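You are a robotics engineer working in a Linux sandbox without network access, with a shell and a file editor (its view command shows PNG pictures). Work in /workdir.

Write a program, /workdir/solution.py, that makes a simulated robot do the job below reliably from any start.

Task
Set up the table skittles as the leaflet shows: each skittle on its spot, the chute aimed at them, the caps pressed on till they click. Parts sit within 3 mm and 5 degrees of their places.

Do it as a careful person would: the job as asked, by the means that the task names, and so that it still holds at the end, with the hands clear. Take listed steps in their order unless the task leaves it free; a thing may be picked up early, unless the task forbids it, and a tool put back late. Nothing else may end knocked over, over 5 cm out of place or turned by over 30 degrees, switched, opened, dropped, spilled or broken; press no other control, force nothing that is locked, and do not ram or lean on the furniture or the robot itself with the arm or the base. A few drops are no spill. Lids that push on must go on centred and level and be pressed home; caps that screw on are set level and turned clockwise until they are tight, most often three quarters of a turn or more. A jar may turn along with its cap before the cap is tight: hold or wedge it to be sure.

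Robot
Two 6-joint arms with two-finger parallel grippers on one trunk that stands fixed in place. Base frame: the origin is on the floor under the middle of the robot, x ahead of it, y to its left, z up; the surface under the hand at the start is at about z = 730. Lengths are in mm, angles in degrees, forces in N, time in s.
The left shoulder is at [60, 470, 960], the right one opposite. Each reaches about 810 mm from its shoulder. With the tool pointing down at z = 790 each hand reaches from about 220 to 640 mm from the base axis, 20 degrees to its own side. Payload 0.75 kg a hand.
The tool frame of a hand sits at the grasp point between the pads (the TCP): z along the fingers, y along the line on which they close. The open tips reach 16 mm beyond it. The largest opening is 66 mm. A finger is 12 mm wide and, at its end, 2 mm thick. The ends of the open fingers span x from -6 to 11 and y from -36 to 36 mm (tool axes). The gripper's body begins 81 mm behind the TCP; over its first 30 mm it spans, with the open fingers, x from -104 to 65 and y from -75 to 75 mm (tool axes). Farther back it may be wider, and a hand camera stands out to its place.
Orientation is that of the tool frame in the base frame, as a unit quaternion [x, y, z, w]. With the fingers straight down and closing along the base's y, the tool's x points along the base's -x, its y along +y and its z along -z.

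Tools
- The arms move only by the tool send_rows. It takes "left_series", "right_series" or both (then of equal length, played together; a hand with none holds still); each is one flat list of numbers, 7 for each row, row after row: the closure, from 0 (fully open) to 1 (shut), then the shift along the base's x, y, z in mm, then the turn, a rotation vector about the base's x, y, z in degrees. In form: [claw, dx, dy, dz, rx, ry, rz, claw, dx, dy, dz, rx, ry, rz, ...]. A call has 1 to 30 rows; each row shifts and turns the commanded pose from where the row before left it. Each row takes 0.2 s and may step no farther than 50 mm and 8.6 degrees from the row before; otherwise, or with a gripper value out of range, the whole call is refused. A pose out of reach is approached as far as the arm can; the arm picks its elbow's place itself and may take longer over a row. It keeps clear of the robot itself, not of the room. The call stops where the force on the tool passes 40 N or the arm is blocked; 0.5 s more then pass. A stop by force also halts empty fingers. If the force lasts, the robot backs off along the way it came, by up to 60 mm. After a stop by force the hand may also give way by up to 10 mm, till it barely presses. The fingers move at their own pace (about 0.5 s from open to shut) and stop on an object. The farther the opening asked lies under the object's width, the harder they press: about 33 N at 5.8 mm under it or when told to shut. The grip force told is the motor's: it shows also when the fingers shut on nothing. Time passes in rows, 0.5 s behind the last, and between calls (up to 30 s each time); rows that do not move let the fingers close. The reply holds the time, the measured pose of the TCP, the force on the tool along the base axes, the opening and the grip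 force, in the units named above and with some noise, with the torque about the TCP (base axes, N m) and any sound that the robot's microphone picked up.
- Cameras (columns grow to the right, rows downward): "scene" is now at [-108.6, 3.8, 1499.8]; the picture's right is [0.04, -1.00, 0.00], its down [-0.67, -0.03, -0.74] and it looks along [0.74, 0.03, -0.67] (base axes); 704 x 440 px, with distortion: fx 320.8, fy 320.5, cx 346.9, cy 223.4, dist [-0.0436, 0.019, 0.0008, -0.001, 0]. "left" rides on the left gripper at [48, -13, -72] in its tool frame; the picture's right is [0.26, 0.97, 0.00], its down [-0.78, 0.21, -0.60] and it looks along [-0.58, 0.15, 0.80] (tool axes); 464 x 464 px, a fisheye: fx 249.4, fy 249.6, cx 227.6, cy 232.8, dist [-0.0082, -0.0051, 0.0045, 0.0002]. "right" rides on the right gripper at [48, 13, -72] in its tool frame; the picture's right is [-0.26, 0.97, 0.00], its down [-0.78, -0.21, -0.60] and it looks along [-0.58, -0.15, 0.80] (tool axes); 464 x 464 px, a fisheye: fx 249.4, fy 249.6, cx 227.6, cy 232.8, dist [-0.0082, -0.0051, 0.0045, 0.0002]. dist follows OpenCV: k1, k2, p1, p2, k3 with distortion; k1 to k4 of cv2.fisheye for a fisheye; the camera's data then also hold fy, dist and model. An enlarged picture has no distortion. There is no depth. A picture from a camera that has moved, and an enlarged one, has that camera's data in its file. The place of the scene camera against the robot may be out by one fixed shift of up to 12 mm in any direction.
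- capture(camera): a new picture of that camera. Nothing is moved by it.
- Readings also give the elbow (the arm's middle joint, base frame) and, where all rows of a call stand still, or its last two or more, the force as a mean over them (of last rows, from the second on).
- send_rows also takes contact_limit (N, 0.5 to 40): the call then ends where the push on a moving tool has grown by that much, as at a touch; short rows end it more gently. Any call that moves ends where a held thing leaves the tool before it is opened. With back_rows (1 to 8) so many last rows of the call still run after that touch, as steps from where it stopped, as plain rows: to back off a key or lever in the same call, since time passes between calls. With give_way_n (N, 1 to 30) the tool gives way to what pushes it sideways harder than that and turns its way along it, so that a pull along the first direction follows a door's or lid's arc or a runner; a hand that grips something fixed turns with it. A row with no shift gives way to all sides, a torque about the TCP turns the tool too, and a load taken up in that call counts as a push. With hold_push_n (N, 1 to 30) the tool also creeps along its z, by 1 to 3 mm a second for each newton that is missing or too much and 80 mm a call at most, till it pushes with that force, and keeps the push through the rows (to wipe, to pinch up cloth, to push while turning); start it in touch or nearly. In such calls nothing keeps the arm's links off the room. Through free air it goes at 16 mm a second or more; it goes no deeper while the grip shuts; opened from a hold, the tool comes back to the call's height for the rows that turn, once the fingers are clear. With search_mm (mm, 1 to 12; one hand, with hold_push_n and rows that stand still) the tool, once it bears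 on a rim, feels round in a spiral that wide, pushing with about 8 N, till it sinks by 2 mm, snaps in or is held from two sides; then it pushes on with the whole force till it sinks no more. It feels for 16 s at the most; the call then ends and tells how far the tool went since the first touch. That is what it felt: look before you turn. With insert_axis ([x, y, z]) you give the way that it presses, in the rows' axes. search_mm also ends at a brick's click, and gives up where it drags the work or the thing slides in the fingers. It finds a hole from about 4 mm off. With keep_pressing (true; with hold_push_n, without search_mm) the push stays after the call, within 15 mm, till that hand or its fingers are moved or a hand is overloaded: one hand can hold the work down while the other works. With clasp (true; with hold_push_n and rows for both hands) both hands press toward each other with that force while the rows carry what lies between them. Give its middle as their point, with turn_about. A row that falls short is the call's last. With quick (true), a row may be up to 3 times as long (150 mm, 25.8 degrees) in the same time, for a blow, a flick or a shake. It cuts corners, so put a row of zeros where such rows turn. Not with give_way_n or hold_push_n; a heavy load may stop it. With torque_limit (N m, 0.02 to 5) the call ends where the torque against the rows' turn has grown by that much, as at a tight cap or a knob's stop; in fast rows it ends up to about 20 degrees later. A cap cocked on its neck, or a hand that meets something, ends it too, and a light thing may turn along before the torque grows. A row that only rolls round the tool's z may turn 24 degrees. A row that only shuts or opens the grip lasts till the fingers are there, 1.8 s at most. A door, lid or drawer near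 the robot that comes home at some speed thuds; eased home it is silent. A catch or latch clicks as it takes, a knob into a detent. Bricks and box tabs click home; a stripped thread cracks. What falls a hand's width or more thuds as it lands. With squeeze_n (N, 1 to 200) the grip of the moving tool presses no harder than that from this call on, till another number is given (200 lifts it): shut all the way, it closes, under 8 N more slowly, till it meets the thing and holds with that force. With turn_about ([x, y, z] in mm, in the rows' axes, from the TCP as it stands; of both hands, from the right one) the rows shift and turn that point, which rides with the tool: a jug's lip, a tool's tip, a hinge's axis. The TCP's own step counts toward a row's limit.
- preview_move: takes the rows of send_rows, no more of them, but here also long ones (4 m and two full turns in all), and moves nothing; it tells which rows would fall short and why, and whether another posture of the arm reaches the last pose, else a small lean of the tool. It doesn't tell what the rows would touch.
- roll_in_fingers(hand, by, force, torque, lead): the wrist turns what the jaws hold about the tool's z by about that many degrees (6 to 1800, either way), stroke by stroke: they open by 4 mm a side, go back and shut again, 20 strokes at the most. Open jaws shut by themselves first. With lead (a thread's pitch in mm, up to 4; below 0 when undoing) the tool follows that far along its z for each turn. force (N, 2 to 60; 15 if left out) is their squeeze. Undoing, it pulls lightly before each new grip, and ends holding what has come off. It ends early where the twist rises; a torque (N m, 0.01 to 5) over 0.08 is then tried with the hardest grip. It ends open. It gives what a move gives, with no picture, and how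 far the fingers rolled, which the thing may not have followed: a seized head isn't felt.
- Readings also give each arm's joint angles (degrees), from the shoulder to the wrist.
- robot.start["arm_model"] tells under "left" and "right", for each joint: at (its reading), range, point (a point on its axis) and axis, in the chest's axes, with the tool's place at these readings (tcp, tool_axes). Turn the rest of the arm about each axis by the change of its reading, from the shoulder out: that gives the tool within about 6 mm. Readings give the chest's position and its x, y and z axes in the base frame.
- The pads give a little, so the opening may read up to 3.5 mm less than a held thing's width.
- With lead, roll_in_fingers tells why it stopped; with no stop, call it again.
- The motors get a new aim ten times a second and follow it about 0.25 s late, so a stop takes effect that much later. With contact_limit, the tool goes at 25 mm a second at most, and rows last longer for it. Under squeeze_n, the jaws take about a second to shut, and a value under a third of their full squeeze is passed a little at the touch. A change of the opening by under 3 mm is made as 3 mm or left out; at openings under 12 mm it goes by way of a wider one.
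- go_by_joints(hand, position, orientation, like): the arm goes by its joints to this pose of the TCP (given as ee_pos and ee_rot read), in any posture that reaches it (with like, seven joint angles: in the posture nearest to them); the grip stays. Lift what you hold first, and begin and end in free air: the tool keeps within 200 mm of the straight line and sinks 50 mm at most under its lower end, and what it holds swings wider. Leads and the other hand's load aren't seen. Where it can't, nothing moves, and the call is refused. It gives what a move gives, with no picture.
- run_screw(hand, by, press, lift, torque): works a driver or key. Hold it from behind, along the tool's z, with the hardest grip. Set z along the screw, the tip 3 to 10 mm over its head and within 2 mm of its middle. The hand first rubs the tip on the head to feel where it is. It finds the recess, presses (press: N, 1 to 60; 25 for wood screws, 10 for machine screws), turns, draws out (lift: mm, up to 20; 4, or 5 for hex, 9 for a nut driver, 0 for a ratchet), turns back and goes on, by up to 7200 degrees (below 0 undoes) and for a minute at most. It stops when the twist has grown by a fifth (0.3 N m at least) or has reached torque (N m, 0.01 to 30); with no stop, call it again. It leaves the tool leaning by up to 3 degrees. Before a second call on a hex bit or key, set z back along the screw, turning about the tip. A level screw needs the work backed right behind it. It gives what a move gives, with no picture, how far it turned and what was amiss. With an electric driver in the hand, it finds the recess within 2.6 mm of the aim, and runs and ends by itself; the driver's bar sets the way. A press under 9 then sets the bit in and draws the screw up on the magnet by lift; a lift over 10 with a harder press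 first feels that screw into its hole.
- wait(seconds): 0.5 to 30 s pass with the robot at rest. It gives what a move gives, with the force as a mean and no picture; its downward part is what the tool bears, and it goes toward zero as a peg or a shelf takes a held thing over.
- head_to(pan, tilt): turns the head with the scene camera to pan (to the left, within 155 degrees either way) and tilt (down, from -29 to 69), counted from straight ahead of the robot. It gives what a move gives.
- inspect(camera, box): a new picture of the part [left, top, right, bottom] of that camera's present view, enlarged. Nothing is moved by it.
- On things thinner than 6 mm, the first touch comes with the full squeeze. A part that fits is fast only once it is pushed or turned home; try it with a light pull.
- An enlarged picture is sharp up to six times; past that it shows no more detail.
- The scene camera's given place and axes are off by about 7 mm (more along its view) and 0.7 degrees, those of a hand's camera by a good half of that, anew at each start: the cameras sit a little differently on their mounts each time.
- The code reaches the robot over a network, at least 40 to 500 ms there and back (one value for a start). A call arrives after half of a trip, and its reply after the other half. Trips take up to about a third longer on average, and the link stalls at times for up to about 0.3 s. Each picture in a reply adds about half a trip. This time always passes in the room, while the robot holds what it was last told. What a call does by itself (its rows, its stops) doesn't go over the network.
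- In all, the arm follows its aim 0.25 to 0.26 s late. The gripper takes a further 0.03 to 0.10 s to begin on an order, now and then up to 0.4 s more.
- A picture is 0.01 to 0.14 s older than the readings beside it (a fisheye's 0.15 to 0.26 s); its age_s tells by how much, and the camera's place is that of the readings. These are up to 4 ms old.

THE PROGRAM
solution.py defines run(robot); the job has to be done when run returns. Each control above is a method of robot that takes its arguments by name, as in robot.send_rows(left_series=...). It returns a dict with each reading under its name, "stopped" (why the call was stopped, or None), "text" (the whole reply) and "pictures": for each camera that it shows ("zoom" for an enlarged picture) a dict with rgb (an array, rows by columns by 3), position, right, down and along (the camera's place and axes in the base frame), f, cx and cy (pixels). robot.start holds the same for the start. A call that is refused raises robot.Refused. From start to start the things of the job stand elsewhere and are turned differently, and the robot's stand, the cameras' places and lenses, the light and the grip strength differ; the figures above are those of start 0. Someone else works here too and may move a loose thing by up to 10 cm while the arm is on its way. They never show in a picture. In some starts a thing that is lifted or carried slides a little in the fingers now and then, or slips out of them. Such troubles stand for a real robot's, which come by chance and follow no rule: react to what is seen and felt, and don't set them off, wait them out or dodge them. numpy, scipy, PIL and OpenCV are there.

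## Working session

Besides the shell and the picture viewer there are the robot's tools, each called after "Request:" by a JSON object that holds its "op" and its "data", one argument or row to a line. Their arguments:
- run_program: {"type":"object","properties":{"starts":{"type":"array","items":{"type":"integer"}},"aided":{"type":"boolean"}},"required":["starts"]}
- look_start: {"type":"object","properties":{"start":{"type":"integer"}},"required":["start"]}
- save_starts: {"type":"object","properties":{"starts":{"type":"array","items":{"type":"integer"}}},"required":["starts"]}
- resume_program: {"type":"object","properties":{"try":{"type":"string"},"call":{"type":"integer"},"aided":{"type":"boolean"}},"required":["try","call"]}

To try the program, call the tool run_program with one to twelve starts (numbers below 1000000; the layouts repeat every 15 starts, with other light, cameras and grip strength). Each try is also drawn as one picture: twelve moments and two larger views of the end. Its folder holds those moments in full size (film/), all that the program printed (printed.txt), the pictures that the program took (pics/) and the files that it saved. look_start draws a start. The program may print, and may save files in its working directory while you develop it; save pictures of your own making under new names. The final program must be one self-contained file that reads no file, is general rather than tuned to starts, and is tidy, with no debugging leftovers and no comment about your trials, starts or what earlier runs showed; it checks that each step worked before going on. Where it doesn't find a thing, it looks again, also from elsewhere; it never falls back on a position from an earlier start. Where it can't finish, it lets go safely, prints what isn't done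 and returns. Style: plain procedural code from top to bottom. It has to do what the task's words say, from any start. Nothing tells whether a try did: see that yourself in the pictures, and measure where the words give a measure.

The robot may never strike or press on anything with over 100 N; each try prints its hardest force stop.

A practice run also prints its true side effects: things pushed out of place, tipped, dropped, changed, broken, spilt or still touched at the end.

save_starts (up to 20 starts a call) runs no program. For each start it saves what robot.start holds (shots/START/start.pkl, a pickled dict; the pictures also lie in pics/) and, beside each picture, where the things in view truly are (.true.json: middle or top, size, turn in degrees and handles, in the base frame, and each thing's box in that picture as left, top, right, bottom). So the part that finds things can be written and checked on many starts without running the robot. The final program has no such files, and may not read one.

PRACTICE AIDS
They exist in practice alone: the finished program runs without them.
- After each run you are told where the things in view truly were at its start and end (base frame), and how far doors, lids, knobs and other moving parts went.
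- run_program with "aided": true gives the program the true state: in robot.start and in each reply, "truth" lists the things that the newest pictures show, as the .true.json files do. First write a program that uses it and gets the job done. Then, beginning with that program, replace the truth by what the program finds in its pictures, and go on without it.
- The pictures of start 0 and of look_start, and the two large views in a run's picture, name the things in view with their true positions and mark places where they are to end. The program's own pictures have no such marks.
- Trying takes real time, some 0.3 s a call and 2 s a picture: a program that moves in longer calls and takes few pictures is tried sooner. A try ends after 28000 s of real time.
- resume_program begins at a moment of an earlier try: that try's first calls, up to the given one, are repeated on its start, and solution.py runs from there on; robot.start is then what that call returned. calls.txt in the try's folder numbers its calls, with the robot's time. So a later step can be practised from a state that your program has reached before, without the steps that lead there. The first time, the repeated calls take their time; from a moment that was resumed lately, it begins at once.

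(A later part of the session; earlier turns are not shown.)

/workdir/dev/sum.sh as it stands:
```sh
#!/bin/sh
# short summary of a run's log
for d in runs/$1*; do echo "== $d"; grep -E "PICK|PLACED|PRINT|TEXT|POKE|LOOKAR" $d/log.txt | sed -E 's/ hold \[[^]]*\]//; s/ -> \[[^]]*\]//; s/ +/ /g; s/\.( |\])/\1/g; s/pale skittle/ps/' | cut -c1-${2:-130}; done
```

```bash
cd /workdir; dev/sum.sh 016; grep -n "" runs/016_start0/log.txt | awk -F: '{print $2}' | awk '$1>=150 && $1<=215' | grep -v "fit board" | cut -c1-125 | head -90
```

```text
== runs/016_start0
 73 228 PICK rail right [ 669.9 -164.8 745 ] tilt 22 tip 22 q [ 26 67 38 -12 58 120] True
 101 272 PLACED rail [-1 0 -0] yaw 0.1
 106 283 PICK rail left [662.7 71.3 745 ] tilt 34 tip -30 q [ -29 69 38 -10 39 -114] False
 127 335 PICK rail right [339.5 -0.2 745 ] tilt 25 tip 0 q [ 51 39 97 34 30 110] True
 153 378 PLACED rail [-0.8 -0.5 -0.1] yaw -0.0
 158 390 PICK cap right [ 501.9 -387.9 739.2] tilt 32 tip 0 q [ -4 36 111 61 35 60] True
 192 443 PLACED cap [ 0.3 -0.5 -0 ] yaw -0.0
 197 456 POKE
 243 518 PRINT the cap does not come down
 244 519 TEXT ['heard: snap'] None
 249 533 POKE
 288 594 PICK cap right [ 387.2 -375.8 739.2] tilt 8 tip 0 q [ 13 29 116 2 45 8] True
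 319 640 PRINT the cap does not sit in its place
 324 652 PICK cap right [444.2 -48.9 757.3] tilt 8 tip -0 q [ 44 52 64 8 62 112] True
 327 664 PRINT the cap is not where it was seen
 332 676 PICK cap right [ 368.6 -438 739.2] tilt 8 tip 0 q [ 3 26 122 -0 41 -0] True
 360 719 PLACED cap [ 0.2 -0.9 0 ] yaw -0.0
 365 731 PICK cap right [ 268.5 -250.9 739.2] tilt 17 tip 0 q [ 37 28 122 14 47 22] True
 407 785 PRINT the cap does not go on
 415 799 PICK cap right [444.2 -15.5 757.2] tilt 17 tip 0 q [ 44 52 66 16 53 122] True
 420 813 PRINT the cap is not where it was seen
 425 825 PICK cap right [442.4 -32.1 757.3] tilt 0 tip 0 q [ 48 58 52 -0 72 135] True
 428 838 PRINT the cap is not where it was seen
 433 850 PICK cap right [459.6 88.6 757.3] tilt 32 tip -0 q [ 58 63 49 -23 43 -141] True
 436 865 PRINT the cap is not where it was seen
 150   375    fit rail share 0.75 sight 0.75 n 85 [-0.3 -1.  -0.3] [-0.5  0.6  0.2]
 150   375    fit rail share 0.84 sight 0.73 n 87 [-1.  -0.  -0.2] [-0.3  2.7  0.2]
 150   375    in hand [-0.4 -0.2  0.1] [ 0.6 -0.6  0.1] open 17.1
 150   375    release [0.  0.4] F [-4.8 -0.7  2.1]
 151   377    fingers 38 38.1 F [-5.3 -1.5 -0.2]
 153   378    fit rail share 0.86 sight 0.82 n 82 [-0.5  0.8 -0.1] [ 0. -0. -0.]
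 153   378 PLACED rail [-0.8 -0.5 -0.1] yaw -0.0
 158   390 SURVEY [531.2 -53.7] -90.1 missing [] fallen [] filled 2
 158   390 PICK cap right [ 501.9 -387.9  739.2] hold [ 9.   0.  16.9] tilt 32 tip 0 q [ -4.  36. 111.  61.  35.  60.] -> [61
 160   399    lower 74 miss [-1.4 -1.  -1. ] rot 0.5 F [ 0.2 -0.2  1.1]
 161   399    fit cap share 0.69 sight 1.00 n 28 [ 0.1 -0.7 -0. ] [ 0.  0. -0.]
 162   402    lower 22 miss [-0.3  1.3 -0.3] rot 0.5 F [-2.4 -1.3  1.3]
 163   402    fit cap share 1.00 sight 1.00 n 40 [ 0.1 -0.5  0. ] [-0.  0.  0.]
 164   403    lower 10 miss [-0.6  0.5 -0.1] rot 0.5 F [-3.2  0.5  1.3]
 165   405    lower 22 miss [ 0.3 -1.4 -0.2] rot 0.4 F [-3.  -0.1  2.2]
 166   406    fingers 0 15.0 F [-3.3 -0.4  1.8]
 168   408    fit cap share 0.91 sight 0.93 n 36 [-0.7 -0.8  0.3] [0.2 0.1 0.1]
 168   408    in hand [-0.  -0.2 -0.8] [ 0.2 -0.   0. ] open 15.0
 168   408 PUT q [ 33.  57.  55.  11.  39. 158.]
 170   420    lower 32 miss [-0.5 -0.9 -4.8] rot 0.5 F [1.6 0.9 1.4]
 171   420    fit cap share 0.80 sight 0.93 n 32 [-0.8 -0.7  0.5] [ 0.2 -0.1  0. ]
 171   420    fit cap share 0.98 sight 0.88 n 37 [-0.3 -0.8  2.2] [ 1.  -2.3 -0.3]
 171   420    in hand [ 1.   0.3 -2.3] [-1.   5.2 -0.2] open 15.0
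 172   422    lower 20 miss [-0.2  0.2 -1.2] rot 0.1 F [ 0.1 -0.4  1.4]
 173   422    fit cap share 0.98 sight 0.89 n 38 [-0.3  0.1 -0.2] [0.  0.3 0.1]
 173   422    in hand [ 0.8  0.1 -2.1] [-0.7  5.  -0.2] open 15.0
 174   424    lower 10 miss [-0.6 -0.3 -0.4] rot 0.2 F [ 0.9 -0.1  0.7]
 175   426    lower 11 miss [ 0.5 -1.1  0.9] rot 0.3 F [-0.7 -0.9  2.1]
 176   427    lower 7 miss [0.1 0.1 2.6] rot 0.1 F [-2.9 -1.   5. ]
 177   428    lower 3 miss [ 0.1 -0.   2.5] rot 0.3 F [-4.8 -3.2  6.6]
 178   429    bear [-0. -0. -5.] miss [-0.  -0.   0.9] at [ 0.8 -1.   2.4] F [-2.5 -1.2 10.9]
 179   430    bear [ 0.  0. -6.] miss [-0.  -0.   1.2] at [-0.   0.   2.1] F [-5.6 -3.9 10.5]
 180   431    bear [ -0.9  -0.8 -10. ] miss [-0.  -0.3  1.6] at [-0.  -0.3  2.2] F [-1.3 -1.8 11.8]
 181   432    bear [ -0.6  -1.  -14. ] miss [ 0.2 -0.2  1.4] at [ 0.1 -0.2  2. ] F [-5.3 -3.7 14.8]
 182   433    bear [ -1.4  -1.7 -18. ] miss [ 0.2 -0.3  1.4] at [ 0.1 -0.3  1.9] F [-4.7 -3.3 17.9]
 183   434    bear [ -2.1  -2.4 -22. ] miss [-0.3 -0.7 -0.4] at [-0.3 -0.7  0.1] F [ 0.4 -0.1 21.9]
 184   435    bear [ -1.2  -2.  -26. ] miss [-0.5 -0.8  1.6] at [-0.5 -0.8  0.2] F [ 3.1  1.4 23.4]
 185   436    bear [  0.5  -1.3 -30. ] miss [-0.3 -0.9  1.5] at [-0.3 -0.8  0.2] F [-4.7 -2.9 24.8]
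 186   437    bear [ -0.2  -1.8 -34. ] miss [-0.4 -1.   1.5] at [-0.4 -0.9  0.2] F [-0.7  0.1 28.6]
 187   438    bear [  0.4  -1.4 -38. ] miss [-0.3 -1.   1.5] at [-0.3 -0.9  0.2] F [ 0.2  0.4 31.3]
 188   439    bear [  1.2  -0.9 -42. ] miss [-0.2 -1.   1.4] at [-0.2 -0.9  0.1] F [-6.5 -2.1 33. ]
 189   440    bear [0. 0. 0.] miss [ 0.  -0.3 -0.1] at [-0.  -0.3 -0. ] F [-9.9 -5.8  7.1]
 189   440    release [ 0.3 -0. ] F [-9.9 -5.8  7.1]
 190   441    fingers 32 32.1 F [-4.4 -3.   1.9]
 192   443    fit cap share 0.97 sight 1.00 n 41 [-0.5 -0.3 -0. ] [-0.  0. -0.]
 192   443 PLACED cap [ 0.3 -0.5 -0. ] yaw -0.0
 197   456 SURVEY [531.1 -53.7] -90.1 missing [] fallen [] filled 3
 197   456 POKE
 199   469    lower 26 miss [-0.6 -0.5 -5.2] rot 0.6 F [0.9 1.4 2.2]
 200   469    fit cap share 0.97 sight 1.00 n 42 [ 0.  -0.6  0.1] [-0.  0.  0.]
 201   471    lower 22 miss [-1.3  0.1 -1.2] rot 0.2 F [0.4 0.6 0.9]
 202   471    fit cap share 0.99 sight 1.00 n 42 [-0.2 -0.  -0. ] [ 0.  0. -0.]
 203   473    lower 10 miss [-1.4 -0.8 -2.6] rot 0.3 F [-2.4 -0.7  0.2]
 204   474    lower 8 miss [-1.  -0.1  1.6] rot 0.2 F [-5.7 -3.4  3.5]
 205   475    lower 0 miss [0.4 0.3 3.6] rot 0.3 F [-3.6 -0.1  4.2]
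 206   476    lower 0 miss [0.9 0.6 5.7] rot 0.4 F [-2.9 -1.2  5.6]
 207   477    lower 0 miss [1.9 0.8 7.6] rot 0.6 F [-1.5 -0.7  5.2]
 208   478    lower 0 miss [2.3 1.1 9.6] rot 0.9 F [-2.2 -1.3  7.4]
 209   480    lower 13 miss [0.6 0.1 1.4] rot 0.5 F [1.5 0.  2.8]
 210   481    lower 0 miss [0.8 0.2 3.3] rot 0.4 F [-1.3 -0.9  5.6]
 211   482    lower 0 miss [1.1 0.2 5.1] rot 0.5 F [-5.3 -4.1  5.8]
 212   483    lower 0 miss [2.1 0.3 7.2] rot 0.7 F [-2.3 -0.6  6.5]
 213   484    lower 0 miss [2.2 0.4 9.2] rot 0.7 F [-4.9 -3.6  7.5]
 214   486    lower 13 miss [-0.6 -0.9  1.5] rot 0.2 F [-5.3 -3.4  6.7]
 215   487    lower 0 miss [ 0.8 -0.4  3.5] rot 0.3 F [-4.1 -2.2  5.9]
```

```bash
cd /workdir && ls && wc -l src/* && cat build.sh && ls runs | tail -5 && cat dev/hooks.py && cat dev/sum.sh
```

```text
__pycache__
build.sh
dev
mont.py
pics
runs
shots
solution.py
src
start0
v
   92 src/p1_math.py
  259 src/p2_shapes.py
  185 src/p3_vision.py
  162 src/p4_arm.py
  179 src/p5_find.py
  196 src/p6_plan.py
  155 src/p7_survey.py
  268 src/p8_skills.py
   65 src/p9_main.py
 1561 total
#!/bin/sh
cd /workdir && cat src/p[1-9]_*.py > solution.py && if [ -n "$1" ]; then cat dev/hooks.py >> solution.py; fi; if [ -n "$2" ]; then cat $2 >> solution.py; fi; python -m py_compile solution.py && wc -l solution.py
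012_start0
013_start0
014_start0
015_start0
016_start0


import os, pickle, time
np.set_printoptions(suppress=True, linewidth=200, precision=1)
DBG = dict(bad=0, n=0, t=0, view=None, items=[], log=open('log.txt', 'w'), state=[], tag='')
def log(*a): print('%4d %5.0f' % (DBG['n'], DBG['t']), *a, file=DBG['log'], flush=True)
def shape_name(s):
    return next((k for k, a in KINDS.items() if a['shape'] is s), 'board' if s is BOARD else 'other')
def flush_view():
    if DBG['view'] is not None and DBG['items']:
        v = DBG['view']; DBG['state'].append((DBG['vn'], v['T'], DBG['items']))
    DBG['view'] = None; DBG['items'] = []
class Spy:
    def __init__(s, robot): s.robot = robot; s.start = robot.start; s.Refused = robot.Refused
    def __getattr__(s, name):
        def call(**kw):
            if DBG['bad'] > 6: raise SystemExit('too many troubles')
            r = getattr(s.robot, name)(**kw); DBG['n'] += 1; DBG['t'] = r.get('time_s', DBG['t']); DBG['reply'] = r
            if r.get('truth'): DBG['truth'] = r['truth']
            extra = [l for l in r['text'].split('\n') if not l.startswith(('time_s', 'left_', 'right_', 'chest', 'head', 'left joints', 'right joints', 'stops so far'))]
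            if name == 'send_rows' and (extra or r['stopped']): log('   TEXT', extra, r['stopped'])
            return r
        return call
def wrap(name, before=None, after=None):
    f = globals()[name]
    def g(*a, **k):
        if before: before(*a, **k)
        r = f(*a, **k)
        if after: after(r, *a, **k)
        return r
    globals()[name] = g
def _look(r, robot, arm): flush_view(); DBG['view'] = r[0]; DBG['vn'] = DBG['n']; DBG['items'] = [('fingers', arm['opening'], inv(r[0]['T']) @ r[1][1])]
wrap('look', after=_look)
def _scene(r, robot, world): flush_view()
wrap('scene_view', after=_scene)
def _track(r, view, shape, T0, prior, others, reach):
    if DBG['view'] is not None and not DBG.get('mute'):
        d = put(r['T'], shape['middle']) - put(T0, shape['middle']); R = view['T'][:3, :3]
        a = R @ r['T'][:3, :3] @ untwist(inv(T0) @ r['T'])[3:] / DEG
        DBG['items'].append((shape_name(shape), T0, r['T']))
        log('   fit', shape_name(shape), 'share %.2f sight %.2f n %.0f' % (r['share'], r['sight'], r['count']), R @ d, a)
wrap('track', after=_track)
wrap('search_missing', lambda *a: DBG.update(mute=True), lambda *a: DBG.update(mute=False))
def _lower(r, robot, arm, T, height, *a, **k):
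    A = tool_pose(arm, arm['q'])
    log('   lower %.0f' % height, 'miss', A[:3, 3] - T[:3, 3], 'rot %.1f' % (norm(untwist(inv(A) @ T)[3:]) / DEG), 'F', arm['force'])
wrap('lower', after=_lower)
wrap('set_fingers', after=lambda r, robot, arm, o: log('   fingers', o, arm['opening'], 'F', arm['force']))
def _pick(robot, world, part, leg, space):
    T = leg['start']; DBG['hold'] = leg['hold']
    log('PICK', part['kind'], leg['arm']['hand'], middle_of(part), 'hold', leg['hold'][:3, 3], 'tilt %.0f tip %.0f' % (np.arccos(-T[2, 2]) / DEG, np.arcsin(T[2, 1]) / DEG), 'q', (joints_for(leg['arm'], T) / DEG).round(), '->', leg['to'][:3, 3], leg['arrives'])
wrap('pick', _pick)
def _load(r, view, fingers, arm):
    P = frame((PAD, 0, 8)); d = untwist(inv(P) @ arm['load']['held'] @ DBG['hold'] @ P); log('   in hand', d[:3], d[3:] / DEG, 'open', arm['opening'])
wrap('see_load', after=_load)
def _placed(r, robot, arm, world, part, to, slot, space):
    log('PLACED', part['kind'], (inv(world['board']) @ part['T'])[:3, 3] - slot['T'][:3, 3], 'yaw %.1f' % (untwist(inv(to) @ part['T'])[5] / DEG))
wrap('put_in', lambda robot, arm, world, part, to, *a: log('PUT q', (joints_for(arm, to @ inv(arm['load']['held'])) / DEG).round()), _placed)
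wrap('set_down', lambda *a: log('SET'))
wrap('release', lambda robot, arm, to: log('   release', np.array(astray(arm['load']['kind'], load_pose(arm), to)), 'F', arm['force']))
def _bear(r, robot, arm, T, push):
    A = tool_pose(arm, arm['q']); log('   bear', push, 'miss', A[:3, 3] - T[:3, 3], 'at', load_pose(arm)[:3, 3] - DBG['aim'][:3, 3], 'F', arm['force'])
wrap('bear', after=_bear)
wrap('thread', lambda robot, arm, world, part, to, aim, entry: DBG.update(aim=aim))
wrap('press', lambda robot, arm, to: DBG.update(aim=to))
wrap('press_home', lambda *a: log('POKE'))
wrap('look_around', lambda *a: log('LOOKAROUND'))
def _fit_arm(r, arm, sightings, board):
    e = np.array([untwist(inv(frame(tool_pose(arm, q)[:3, 3])) @ tool_pose(arm, q) @ arm['mount'] @ s @ inv(board) @ frame(tool_pose(arm, q)[:3, 3])) for q, s, w in sightings])
    DBG.setdefault('cal', {})[arm['hand']] = (sightings, board, {k: v for k, v in arm.items()})
    if len(sightings) in (6, 10): log('CAL', arm['hand'], arm['offsets'] / DEG, 'base', put(arm['base'], board[:3, 3]) - board[:3, 3], untwist(arm['base'])[3:] / DEG, 'tool', arm['tool'][:3, 3], 'res', norm(e[:, :3]), (norm(e[:, 3:]) / DEG).round(2).max())
wrap('fit_arm', after=_fit_arm)
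def _survey(r, robot, world):
    log('SURVEY', world['board'][:2, 3], '%.1f' % (heading(world['board']) / DEG), 'missing', [k for k in KINDS if missing(world, k)], 'fallen', [p['kind'] for p in world['parts'] if lean(p['T']) > 0.3 and p['kind'] != 'ball'], 'filled', sum(bool(p['slot']) for p in world['parts']))
    DBG['state'].append((DBG['n'], 'world', pickle.dumps({**world, 'clutter': None, 'top': None})))
wrap('survey', after=_survey)
_print = print
def print(*a, **k):
    if 'file' not in k: log('PRINT', *a); DBG['bad'] += 1
    _print(*a, **k)
_run = run
def run(robot):
    try: _run(Spy(robot))
    finally:
        flush_view(); pickle.dump((DBG['state'], DBG.get('cal')), open('state.pkl', 'wb'))
#!/bin/sh
# short summary of a run's log
for d in runs/$1*; do echo "== $d"; grep -E "PICK|PLACED|PRINT|TEXT|POKE|LOOKAR" $d/log.txt | sed -E 's/ hold \[[^]]*\]//; s/ -> \[[^]]*\]//; s/ +/ /g; s/\.( |\])/\1/g; s/pale skittle/ps/' | cut -c1-${2:-130}; done
```

```bash
cd /workdir && cat src/p1_math.py src/p2_shapes.py
```

```text
"""Sets up the table skittles in the leaflet's order: rails, caps, chute, back board, skittles, balls.

Every part is found by fitting a model of its edges to the pictures. The hand cameras steer each grip
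and each placing; a part that one hand cannot take all the way is set down and taken up again.
Lengths are in mm, angles in radians, poses are 4 x 4 matrices.
"""
import cv2
import numpy as np
from scipy.optimize import least_squares
from scipy.spatial import ConvexHull
from scipy.spatial.transform import Rotation

TABLE = 730.0
DEG = np.pi / 180
UP = np.array([0.0, 0.0, 1.0])
DOWN = np.diag([-1.0, 1.0, -1.0])
SIDE = {'left': 1, 'right': -1}


class Trouble(Exception):
    """A step did not work."""


# ---------------------------------------------------------------- poses

def norm(v):
    return np.linalg.norm(v, axis=-1)


def unit(v):
    return v / np.maximum(norm(v), 1e-9)[..., None]


def rot(axis, angle):
    """Rotation matrices about the x, y or z axis (0, 1, 2)."""
    angle = np.asarray(angle, float)
    i, j = (axis + 1) % 3, (axis + 2) % 3
    R = np.zeros(angle.shape + (3, 3))
    R[..., axis, axis] = 1
    R[..., i, i] = R[..., j, j] = np.cos(angle)
    R[..., j, i] = np.sin(angle)
    R[..., i, j] = -np.sin(angle)
    return R


def frame(p=(0, 0, 0), R=np.eye(3)):
    p = np.asarray(p, float)
    T = np.zeros(np.broadcast_shapes(p.shape[:-1], R.shape[:-2]) + (4, 4))
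    T[..., :3, :3], T[..., :3, 3], T[..., 3, 3] = R, p, 1
    return T


def inv(T):
    R = np.swapaxes(T[..., :3, :3], -1, -2)
    return frame(-(R @ T[..., :3, 3:])[..., 0], R)


def put(T, points):
    return np.asarray(points, float) @ np.swapaxes(T[..., :3, :3], -1, -2) + (
        T[..., None, :3, 3] if T.ndim > 2 else T[:3, 3])


def twist(d):
    """The pose of a shift and a rotation vector."""
    return frame(d[:3], Rotation.from_rotvec(d[3:]).as_matrix())


def untwist(T):
    return np.r_[T[:3, 3], Rotation.from_matrix(T[:3, :3]).as_rotvec()]


def shifted(T, d):
    return frame(d) @ T


def heading(T):
    return np.arctan2(T[1, 0], T[0, 0])


def lean(T):
    return np.arccos(np.clip(T[..., 2, 2], -1, 1))


def spread(sigmas, at=np.eye(4)):
    """Covariance of a twist whose independent parts (mm and degrees) act in the frame `at`."""
    R, p = at[:3, :3], at[:3, 3]
    A = np.block([[R, np.cross(p, R.T).T], [np.zeros((3, 3)), R]])
    return (A * (np.asarray(sigmas) * [1, 1, 1, DEG, DEG, DEG]) ** 2) @ A.T


def lattice(*axes):
    return np.stack(np.meshgrid(*axes, indexing='ij'), -1).reshape(-1, len(axes))
# ---------------------------------------------------------------- shapes

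# Bounds of log(red / green), log(blue / green) and brightness.
COLOURS = {
    'any': (-9, 9, -9, 9, -99, 999),
    'table': (-0.6, 0.03, 0.0, 0.7, -99, 999),
    'wood': (0.08, 0.62, -0.85, -0.2, 25, 999),
    'pale': (0.02, 0.42, -0.68, -0.1, 30, 999),
    'brown': (0.3, 1.0, -0.8, -0.03, 12, 999),
    'red': (0.62, 9, -0.55, 0.45, 20, 999),
    'green': (-9, -0.25, -0.9, -0.03, 15, 999),
    'white': (-0.12, 0.18, -0.3, 0.1, 55, 999),
    'brass': (-0.1, 0.75, -9, -0.3, 10, 999),
    'ink': (0.08, 0.9, -0.85, -0.1, 10, 170),
    'robot': (-0.15, 0.15, -0.15, 0.3, -99, 75),
    'finger': (-0.2, 0.4, -0.55, 0.3, -99, 120),
}
COLOUR = {name: i for i, name in enumerate(COLOURS)}
BOUNDS = np.array(list(COLOURS.values()), np.float32)


def new_shape(colour):
    """Convex solids with their corners, and edge samples.

    A sample is a point, its tangent, its outward direction, the normals of the two faces that meet there,
    the colours inside and outside, and whether it also shows when both faces are seen.
    """
    return {'colour': COLOUR[colour], 'solids': [], 'corners': [], 'edges': np.zeros((0, 18)), 'cones': []}


def add_edges(shape, P, tangent, out, n1, n2, inside, outside='any', crease=False):
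    columns = [np.broadcast_to(c, P.shape) for c in (P, tangent, out, n1, n2)]
    marks = np.tile([COLOUR[inside], COLOUR[outside], crease], (len(P), 1))
    shape['edges'] = np.vstack([shape['edges'], np.hstack(columns + [marks])])


def along(a, b, step):
    n = max(2, round(norm(b - a) / step))
    return a + (np.arange(n)[:, None] + 0.5) / n * (b - a)


def ring(n):
    angle = (np.arange(n) + 0.5) * 2 * np.pi / n
    return np.c_[np.cos(angle), np.sin(angle), np.zeros(n)]


def box(x0, x1, y0, y1, z0, z1):
    return np.array([(x, y, z) for x in (x0, x1) for y in (y0, y1) for z in (z0, z1)], float)


def add_solid(shape, corners):
    planes = ConvexHull(corners).equations
    shape['solids'].append(planes[np.unique(planes.round(4) + 0.0, axis=0, return_index=True)[1]])
    shape['corners'].append(corners)


def add_block(shape, corners, colour, step, crease=True):
    add_solid(shape, corners)
    hull = ConvexHull(corners)
    for i, others in enumerate(hull.neighbors):
        for j in others[others > i]:
            n1, n2 = hull.equations[i, :3], hull.equations[j, :3]
            if n1 @ n2 < 0.95:
                a, b = corners[np.intersect1d(hull.simplices[i], hull.simplices[j])]
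                add_edges(shape, along(a, b, step), unit(b - a), unit(n1 + n2), n1, n2, colour, crease=crease)


def add_turned(shape, foot, profile, colour, step, splits=(), count=20):
    """A body of revolution from (radius, height) pairs; it is convex between the splits."""
    profile = np.array(profile, float)
    closed = np.vstack([(0, profile[0, 1]), profile, (0, profile[-1, 1])])
    normals = unit(np.diff(closed, axis=0)[:, ::-1] * [1, -1])
    radial = ring(count)
    for i, (r, z) in enumerate(profile):
        if i not in splits:
            n1, n2 = [radial * n[0] + UP * n[1] for n in normals[i:i + 2]]
            add_edges(shape, foot + r * radial + z * UP, np.cross(UP, radial), unit(n1 + n2), n1, n2, colour)
    for i in range(len(profile) - 1):
        if norm(profile[i + 1] - profile[i]) > 0.9 * step:
            for r, z in along(profile[i], profile[i + 1], step):
                shape['cones'].append((*foot, r, z, *normals[i + 1], COLOUR[colour]))
    ends = [0, *splits, len(profile) - 1]
    for a, b in zip(ends, ends[1:]):
        add_solid(shape, np.vstack([foot + r * ring(10) + z * UP for r, z in profile[a:b + 1]]))


def add_disc(shape, middle, radius, inside, outside, count=12):
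    radial = ring(count)
    add_edges(shape, middle + radius * radial, np.cross(UP, radial), radial, UP, UP, inside, outside, True)


def add_line(shape, a, b, out, inside, outside):
    a, b = np.array(a, float), np.array(b, float)
    add_edges(shape, along(a, b, 7), unit(b - a), out, UP, UP, inside, outside, True)


def finish(shape):
    """Drops the samples that lie on seams between solids, and notes the shape's extent."""
    edges = shape['edges']
    keep = np.ones(len(edges), bool)
    for planes in shape['solids']:
        for normal in (edges[:, 9:12], edges[:, 12:15]):
            keep &= ((edges[:, :3] + 0.3 * normal) @ planes[:, :3].T + planes[:, 3]).max(1) > 0.05
    points = np.vstack(shape['corners'])
    shape['edges'], shape['cones'] = edges[keep], np.array(shape['cones']).reshape(-1, 8)
    shape['low'], shape['high'] = points.min(0), points.max(0)
    shape['middle'] = (shape['low'] + shape['high']) / 2
    shape['radius'] = norm(points - shape['middle']).max()
    return shape


DECK = TABLE + 18
SPOTS = [np.array([115.6 + (i + j) * 28.3, (i - j) * 28.3, 0]) for i in (0, 1, -1) for j in (0, 1, -1)]
RAIL_PINS = [np.array([x, y, 0]) for y in (84.0, -84.0) for x in (20.5, 200.5)]
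BACK_PINS = [np.array([205.6, y, 0]) for y in (50.0, -50.0)]
CHUTE_PIN = np.array([-165.3, 0, 0])
CHUTE_HOLE = np.array([-54.7, 0, 0])
RINGS = [np.array([-70.3, y, 0]) for y in (62.0, -62.0)]


def add_diamond(shape, middle):
    for spot in SPOTS:
        add_disc(shape, spot - SPOTS[0] + middle, 9.15, 'red' if spot is SPOTS[0] else 'white', 'green')
    for a in (-1, 1):
        for b in (-1, 1):
            add_line(shape, middle + (72 * a, 0, 0), middle + (0, 72 * b, 0), unit(np.array([a, b, 0])), 'green', 'wood')


def diamond_shape():
    shape = new_shape('red')
    add_diamond(shape, np.zeros(3))
    add_solid(shape, box(-50, 50, -50, 50, -0.1, 0))
    return finish(shape)


def board_shape():
    shape = new_shape('wood')
    add_block(shape, box(-219.6, 219.6, -94.3, 94.3, -15, 0), 'wood', 7, False)
    add_diamond(shape, SPOTS[0])
    for a in (-1, 1):
        add_line(shape, (-14.4 + 1.2 * a, -84, 0), (-14.4 + 1.2 * a, 84, 0), np.array([a, 0, 0]), 'ink', 'wood')
    for middle in RINGS:
        add_turned(shape, middle, [(12, 0), (12, 4.5)], 'brass', 9)
    for pins, top in ((RAIL_PINS, 39.8), ([*BACK_PINS, CHUTE_PIN], 29.5)):
        for pin in pins:
            add_turned(shape, pin, [(3.8, 0), (3.8, top - 1.5), (2.3, top)], 'brass', 5, count=10)
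    return finish(shape)


def bar_shape(half, height, hole, colour):
    shape = new_shape(colour)
    add_block(shape, box(-half, half, -9, 9, 0, height), colour, 5)
    for x in (-hole, hole):
        add_disc(shape, np.array([x, 0, height]), 4.75, 'any', colour)
    return finish(shape)


def chute_shape():
    shape = new_shape('red')
    side = [(-70.5, 0), (-70.5, 55.8), (-39.2, 55.8), (70.5, 1.3), (70.5, 0)]
    add_block(shape, np.array([(x, y, z) for x, z in side for y in (-19, 19)]), 'red', 5)
    lip = [(-39.2, 55.8), (-38.8, 63.3), (70.5, 9.1), (70.5, 1.3)]
    for a in (-1, 1):
        add_block(shape, np.array([(x, a * y, z) for x, z in lip for y in (13.3, 19)]), 'red', 5)
    add_disc(shape, CHUTE_HOLE + 55.8 * UP, 4.75, 'any', 'red')
    return finish(shape)


def round_shape(profile, colour, step, splits=()):
    shape = new_shape(colour)
    add_turned(shape, np.zeros(3), profile, colour, step, splits, 24)
    return finish(shape)


def fingers_shape(opening):
    shape = new_shape('finger')
    end = np.vstack([box(-1.2, 8.7, -0.1, 1.6, 16, 16)[::2], box(-21.3, 19.8, 5.5, 25.2, -39, -39)[::2]])
    for a in (-1, 1):
        add_block(shape, (end + [0, opening / 2, 0]) * [1, a, 1], 'finger', 1.5, False)
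        add_solid(shape, (box(-27, 27, 5, 27, -81, -39) + [0, opening / 2, 0]) * [1, a, 1])
    shape['edges'] = shape['edges'][shape['edges'][:, 2] > -25]
    return finish(shape)


def hand_points(opening):
    """Points on the gripper's skin, in the tool frame."""
    points = []
    for s in np.r_[0:0.5:0.06, 0.5:1.01:0.125]:
        xs = np.linspace(-1.2 - 20 * s, 8.7 + 11 * s, 3 + int(4 * s))
        ys = opening / 2 + np.array([5.5 * s, 1.6 + 23.6 * s])
        points.append(lattice(xs, np.r_[ys, -ys], [16 - 55 * s]))
    for *ends, step in ((-27, 27, opening / 2 + 5, opening / 2 + 27, -81, -45, 10), (-32, 26, 0, 75, -100, -81, 9.5),
                        (-104, -60, 0, 23, -128, -86, 9), (-60, -32, 0, 14, -130, -100, 14), (38, 66, 0, 27, -88, -62, 9),
                        (-38, 45, 0, 32, -160, -100, 16), (-45, 45, 0, 45, -245, -160, 23)):
        low, high = np.array(ends[::2]), np.array(ends[1::2])
        block = lattice(*[np.linspace(a, b, 2 + int((b - a) / step)) for a, b in zip(low, high)])
        block = block[(block[:, 0] == low[0]) | (block[:, 0] == high[0]) | (block[:, 1] == high[1]) | (block[:, 2] == high[2])]
        points += [block, block[block[:, 1] > 0] * [1, -1, 1]]
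    return np.vstack(points)


def grips(points, depth, flips=(0,), rolls=(0,)):
    """Tool poses in a part's frame that close along its y on points (x, z), `depth` mm behind the finger tips."""
    pitches = np.array([-50, -45, -41, -37, -32, -25, -17, -8, 0, 8, 17, 25, 32, 37, 41, 45, 50]) * DEG
    return np.array([frame((x, 0, z), rot(2, flip) @ rot(1, pitch) @ DOWN @ rot(2, roll)) @ frame((-PAD, 0, depth - 16))
                     for x, z in points for flip in flips for pitch in pitches for roll in rolls])


def new_kind(shape, count, width, turns, holds, rests, marks, balance=0.0):
    """A kind of part: its symmetries about z, the grips on it, how it can rest, and the points that must meet."""
    poses = []
    for R in [np.eye(3), *rests]:
        middle = R @ shape['middle']
        poses.append(frame((-middle[0], -middle[1], -(np.vstack(shape['corners']) @ R[2]).min()), R))
    opening = width + (16 if turns > 2 else 20)
    return {'shape': shape, 'count': count, 'width': width, 'opening': opening, 'hand': hand_points(opening),
            'round': turns > 2, 'turns': frame(R=rot(2, np.arange(turns) * 2 * np.pi / turns)), 'grips': holds,
            'rests': poses, 'marks': np.array(marks, float), 'balance': balance}


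def skittle_kind(colour, count):
    profile = [(8.35, 0), (11, 21), (10.75, 24.5), (5.3, 50.3), (7.55, 61), (7.4, 66.2), (3.1, 72)]
    holds = np.vstack([grips([(0, 63)], 8), grips([(0, 23)], 5)])
    return new_kind(round_shape(profile, colour, 2.5, (3,)), count, 18, 24, holds, [rot(1, 94.7 * DEG)], [(0, 0, 0)])


def new_slot(step, kind, place, entry=0.0, yaw=0.0):
    """Where a part belongs on the board. It meets its pins `entry` mm above there."""
    return {'step': step, 'kind': kind, 'T': frame(place, rot(2, yaw)), 'entry': entry}


PAD = 3.7
BOARD, DIAMOND = board_shape(), diamond_shape()
ON_SIDE = rot(0, np.pi / 2)
BALL = [(14 * np.sin(a), 14 - 14 * np.cos(a)) for a in np.linspace(0.15, np.pi - 0.15, 15)]
KINDS = {
    'rail': new_kind(bar_shape(106, 30, 90, 'brown'), 2, 18, 2,
                     grips([(x, z) for x in range(-90, 91, 18) for z in (20, 24)], 8), [ON_SIDE],
                     [(-90, 0, 0), (90, 0, 0)]),
    'back board': new_kind(bar_shape(73, 50, 50, 'green'), 1, 18, 2,
                           grips([(x, 38) for x in range(-60, 61, 15)], 8), [ON_SIDE], [(-50, 0, 0), (50, 0, 0)]),
    'chute': new_kind(chute_shape(), 1, 38, 1,
                      grips([(-56, 42), (-40, 42), (-25, 40), (-8, 33), (10, 25), (28, 17)], 8, (0, np.pi)),
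                      [ON_SIDE, ON_SIDE.T, rot(1, -np.pi / 2)], [CHUTE_HOLE, (0, 0, 0)], -22.0),
    'red skittle': skittle_kind('red', 1),
    'pale skittle': skittle_kind('pale', 8),
    'ball': new_kind(round_shape(BALL, 'white', 2.5), 2, 28, 24,
                     grips([(0, 14)], 5, rolls=np.arange(-36, 37, 12) * DEG), [], [(0, 0, 14)]),
    'cap': new_kind(round_shape([(8, 0), (7.9, 14.9), (4.5, 18.5)], 'brass', 1.5), 4, 16, 24,
                    grips([(0, 9.5)], 5), [rot(1, np.pi / 2), rot(1, np.pi)], [(0, 0, 0)]),
}
SLOTS = [
    *[new_slot(2, 'rail', (a + b) / 2, 40) for a, b in (RAIL_PINS[:2], RAIL_PINS[2:])],
    *[new_slot(3, 'cap', pin + 30 * UP, 10) for pin in RAIL_PINS],
    new_slot(4, 'chute', CHUTE_PIN - CHUTE_HOLE, 30),
    new_slot(4, 'back board', np.mean(BACK_PINS, 0), 30, np.pi / 2),
    *[new_slot(5, 'red skittle' if spot is SPOTS[0] else 'pale skittle', spot) for spot in SPOTS],
    *[new_slot(6, 'ball', middle + 1.6 * UP) for middle in RINGS],
]
```

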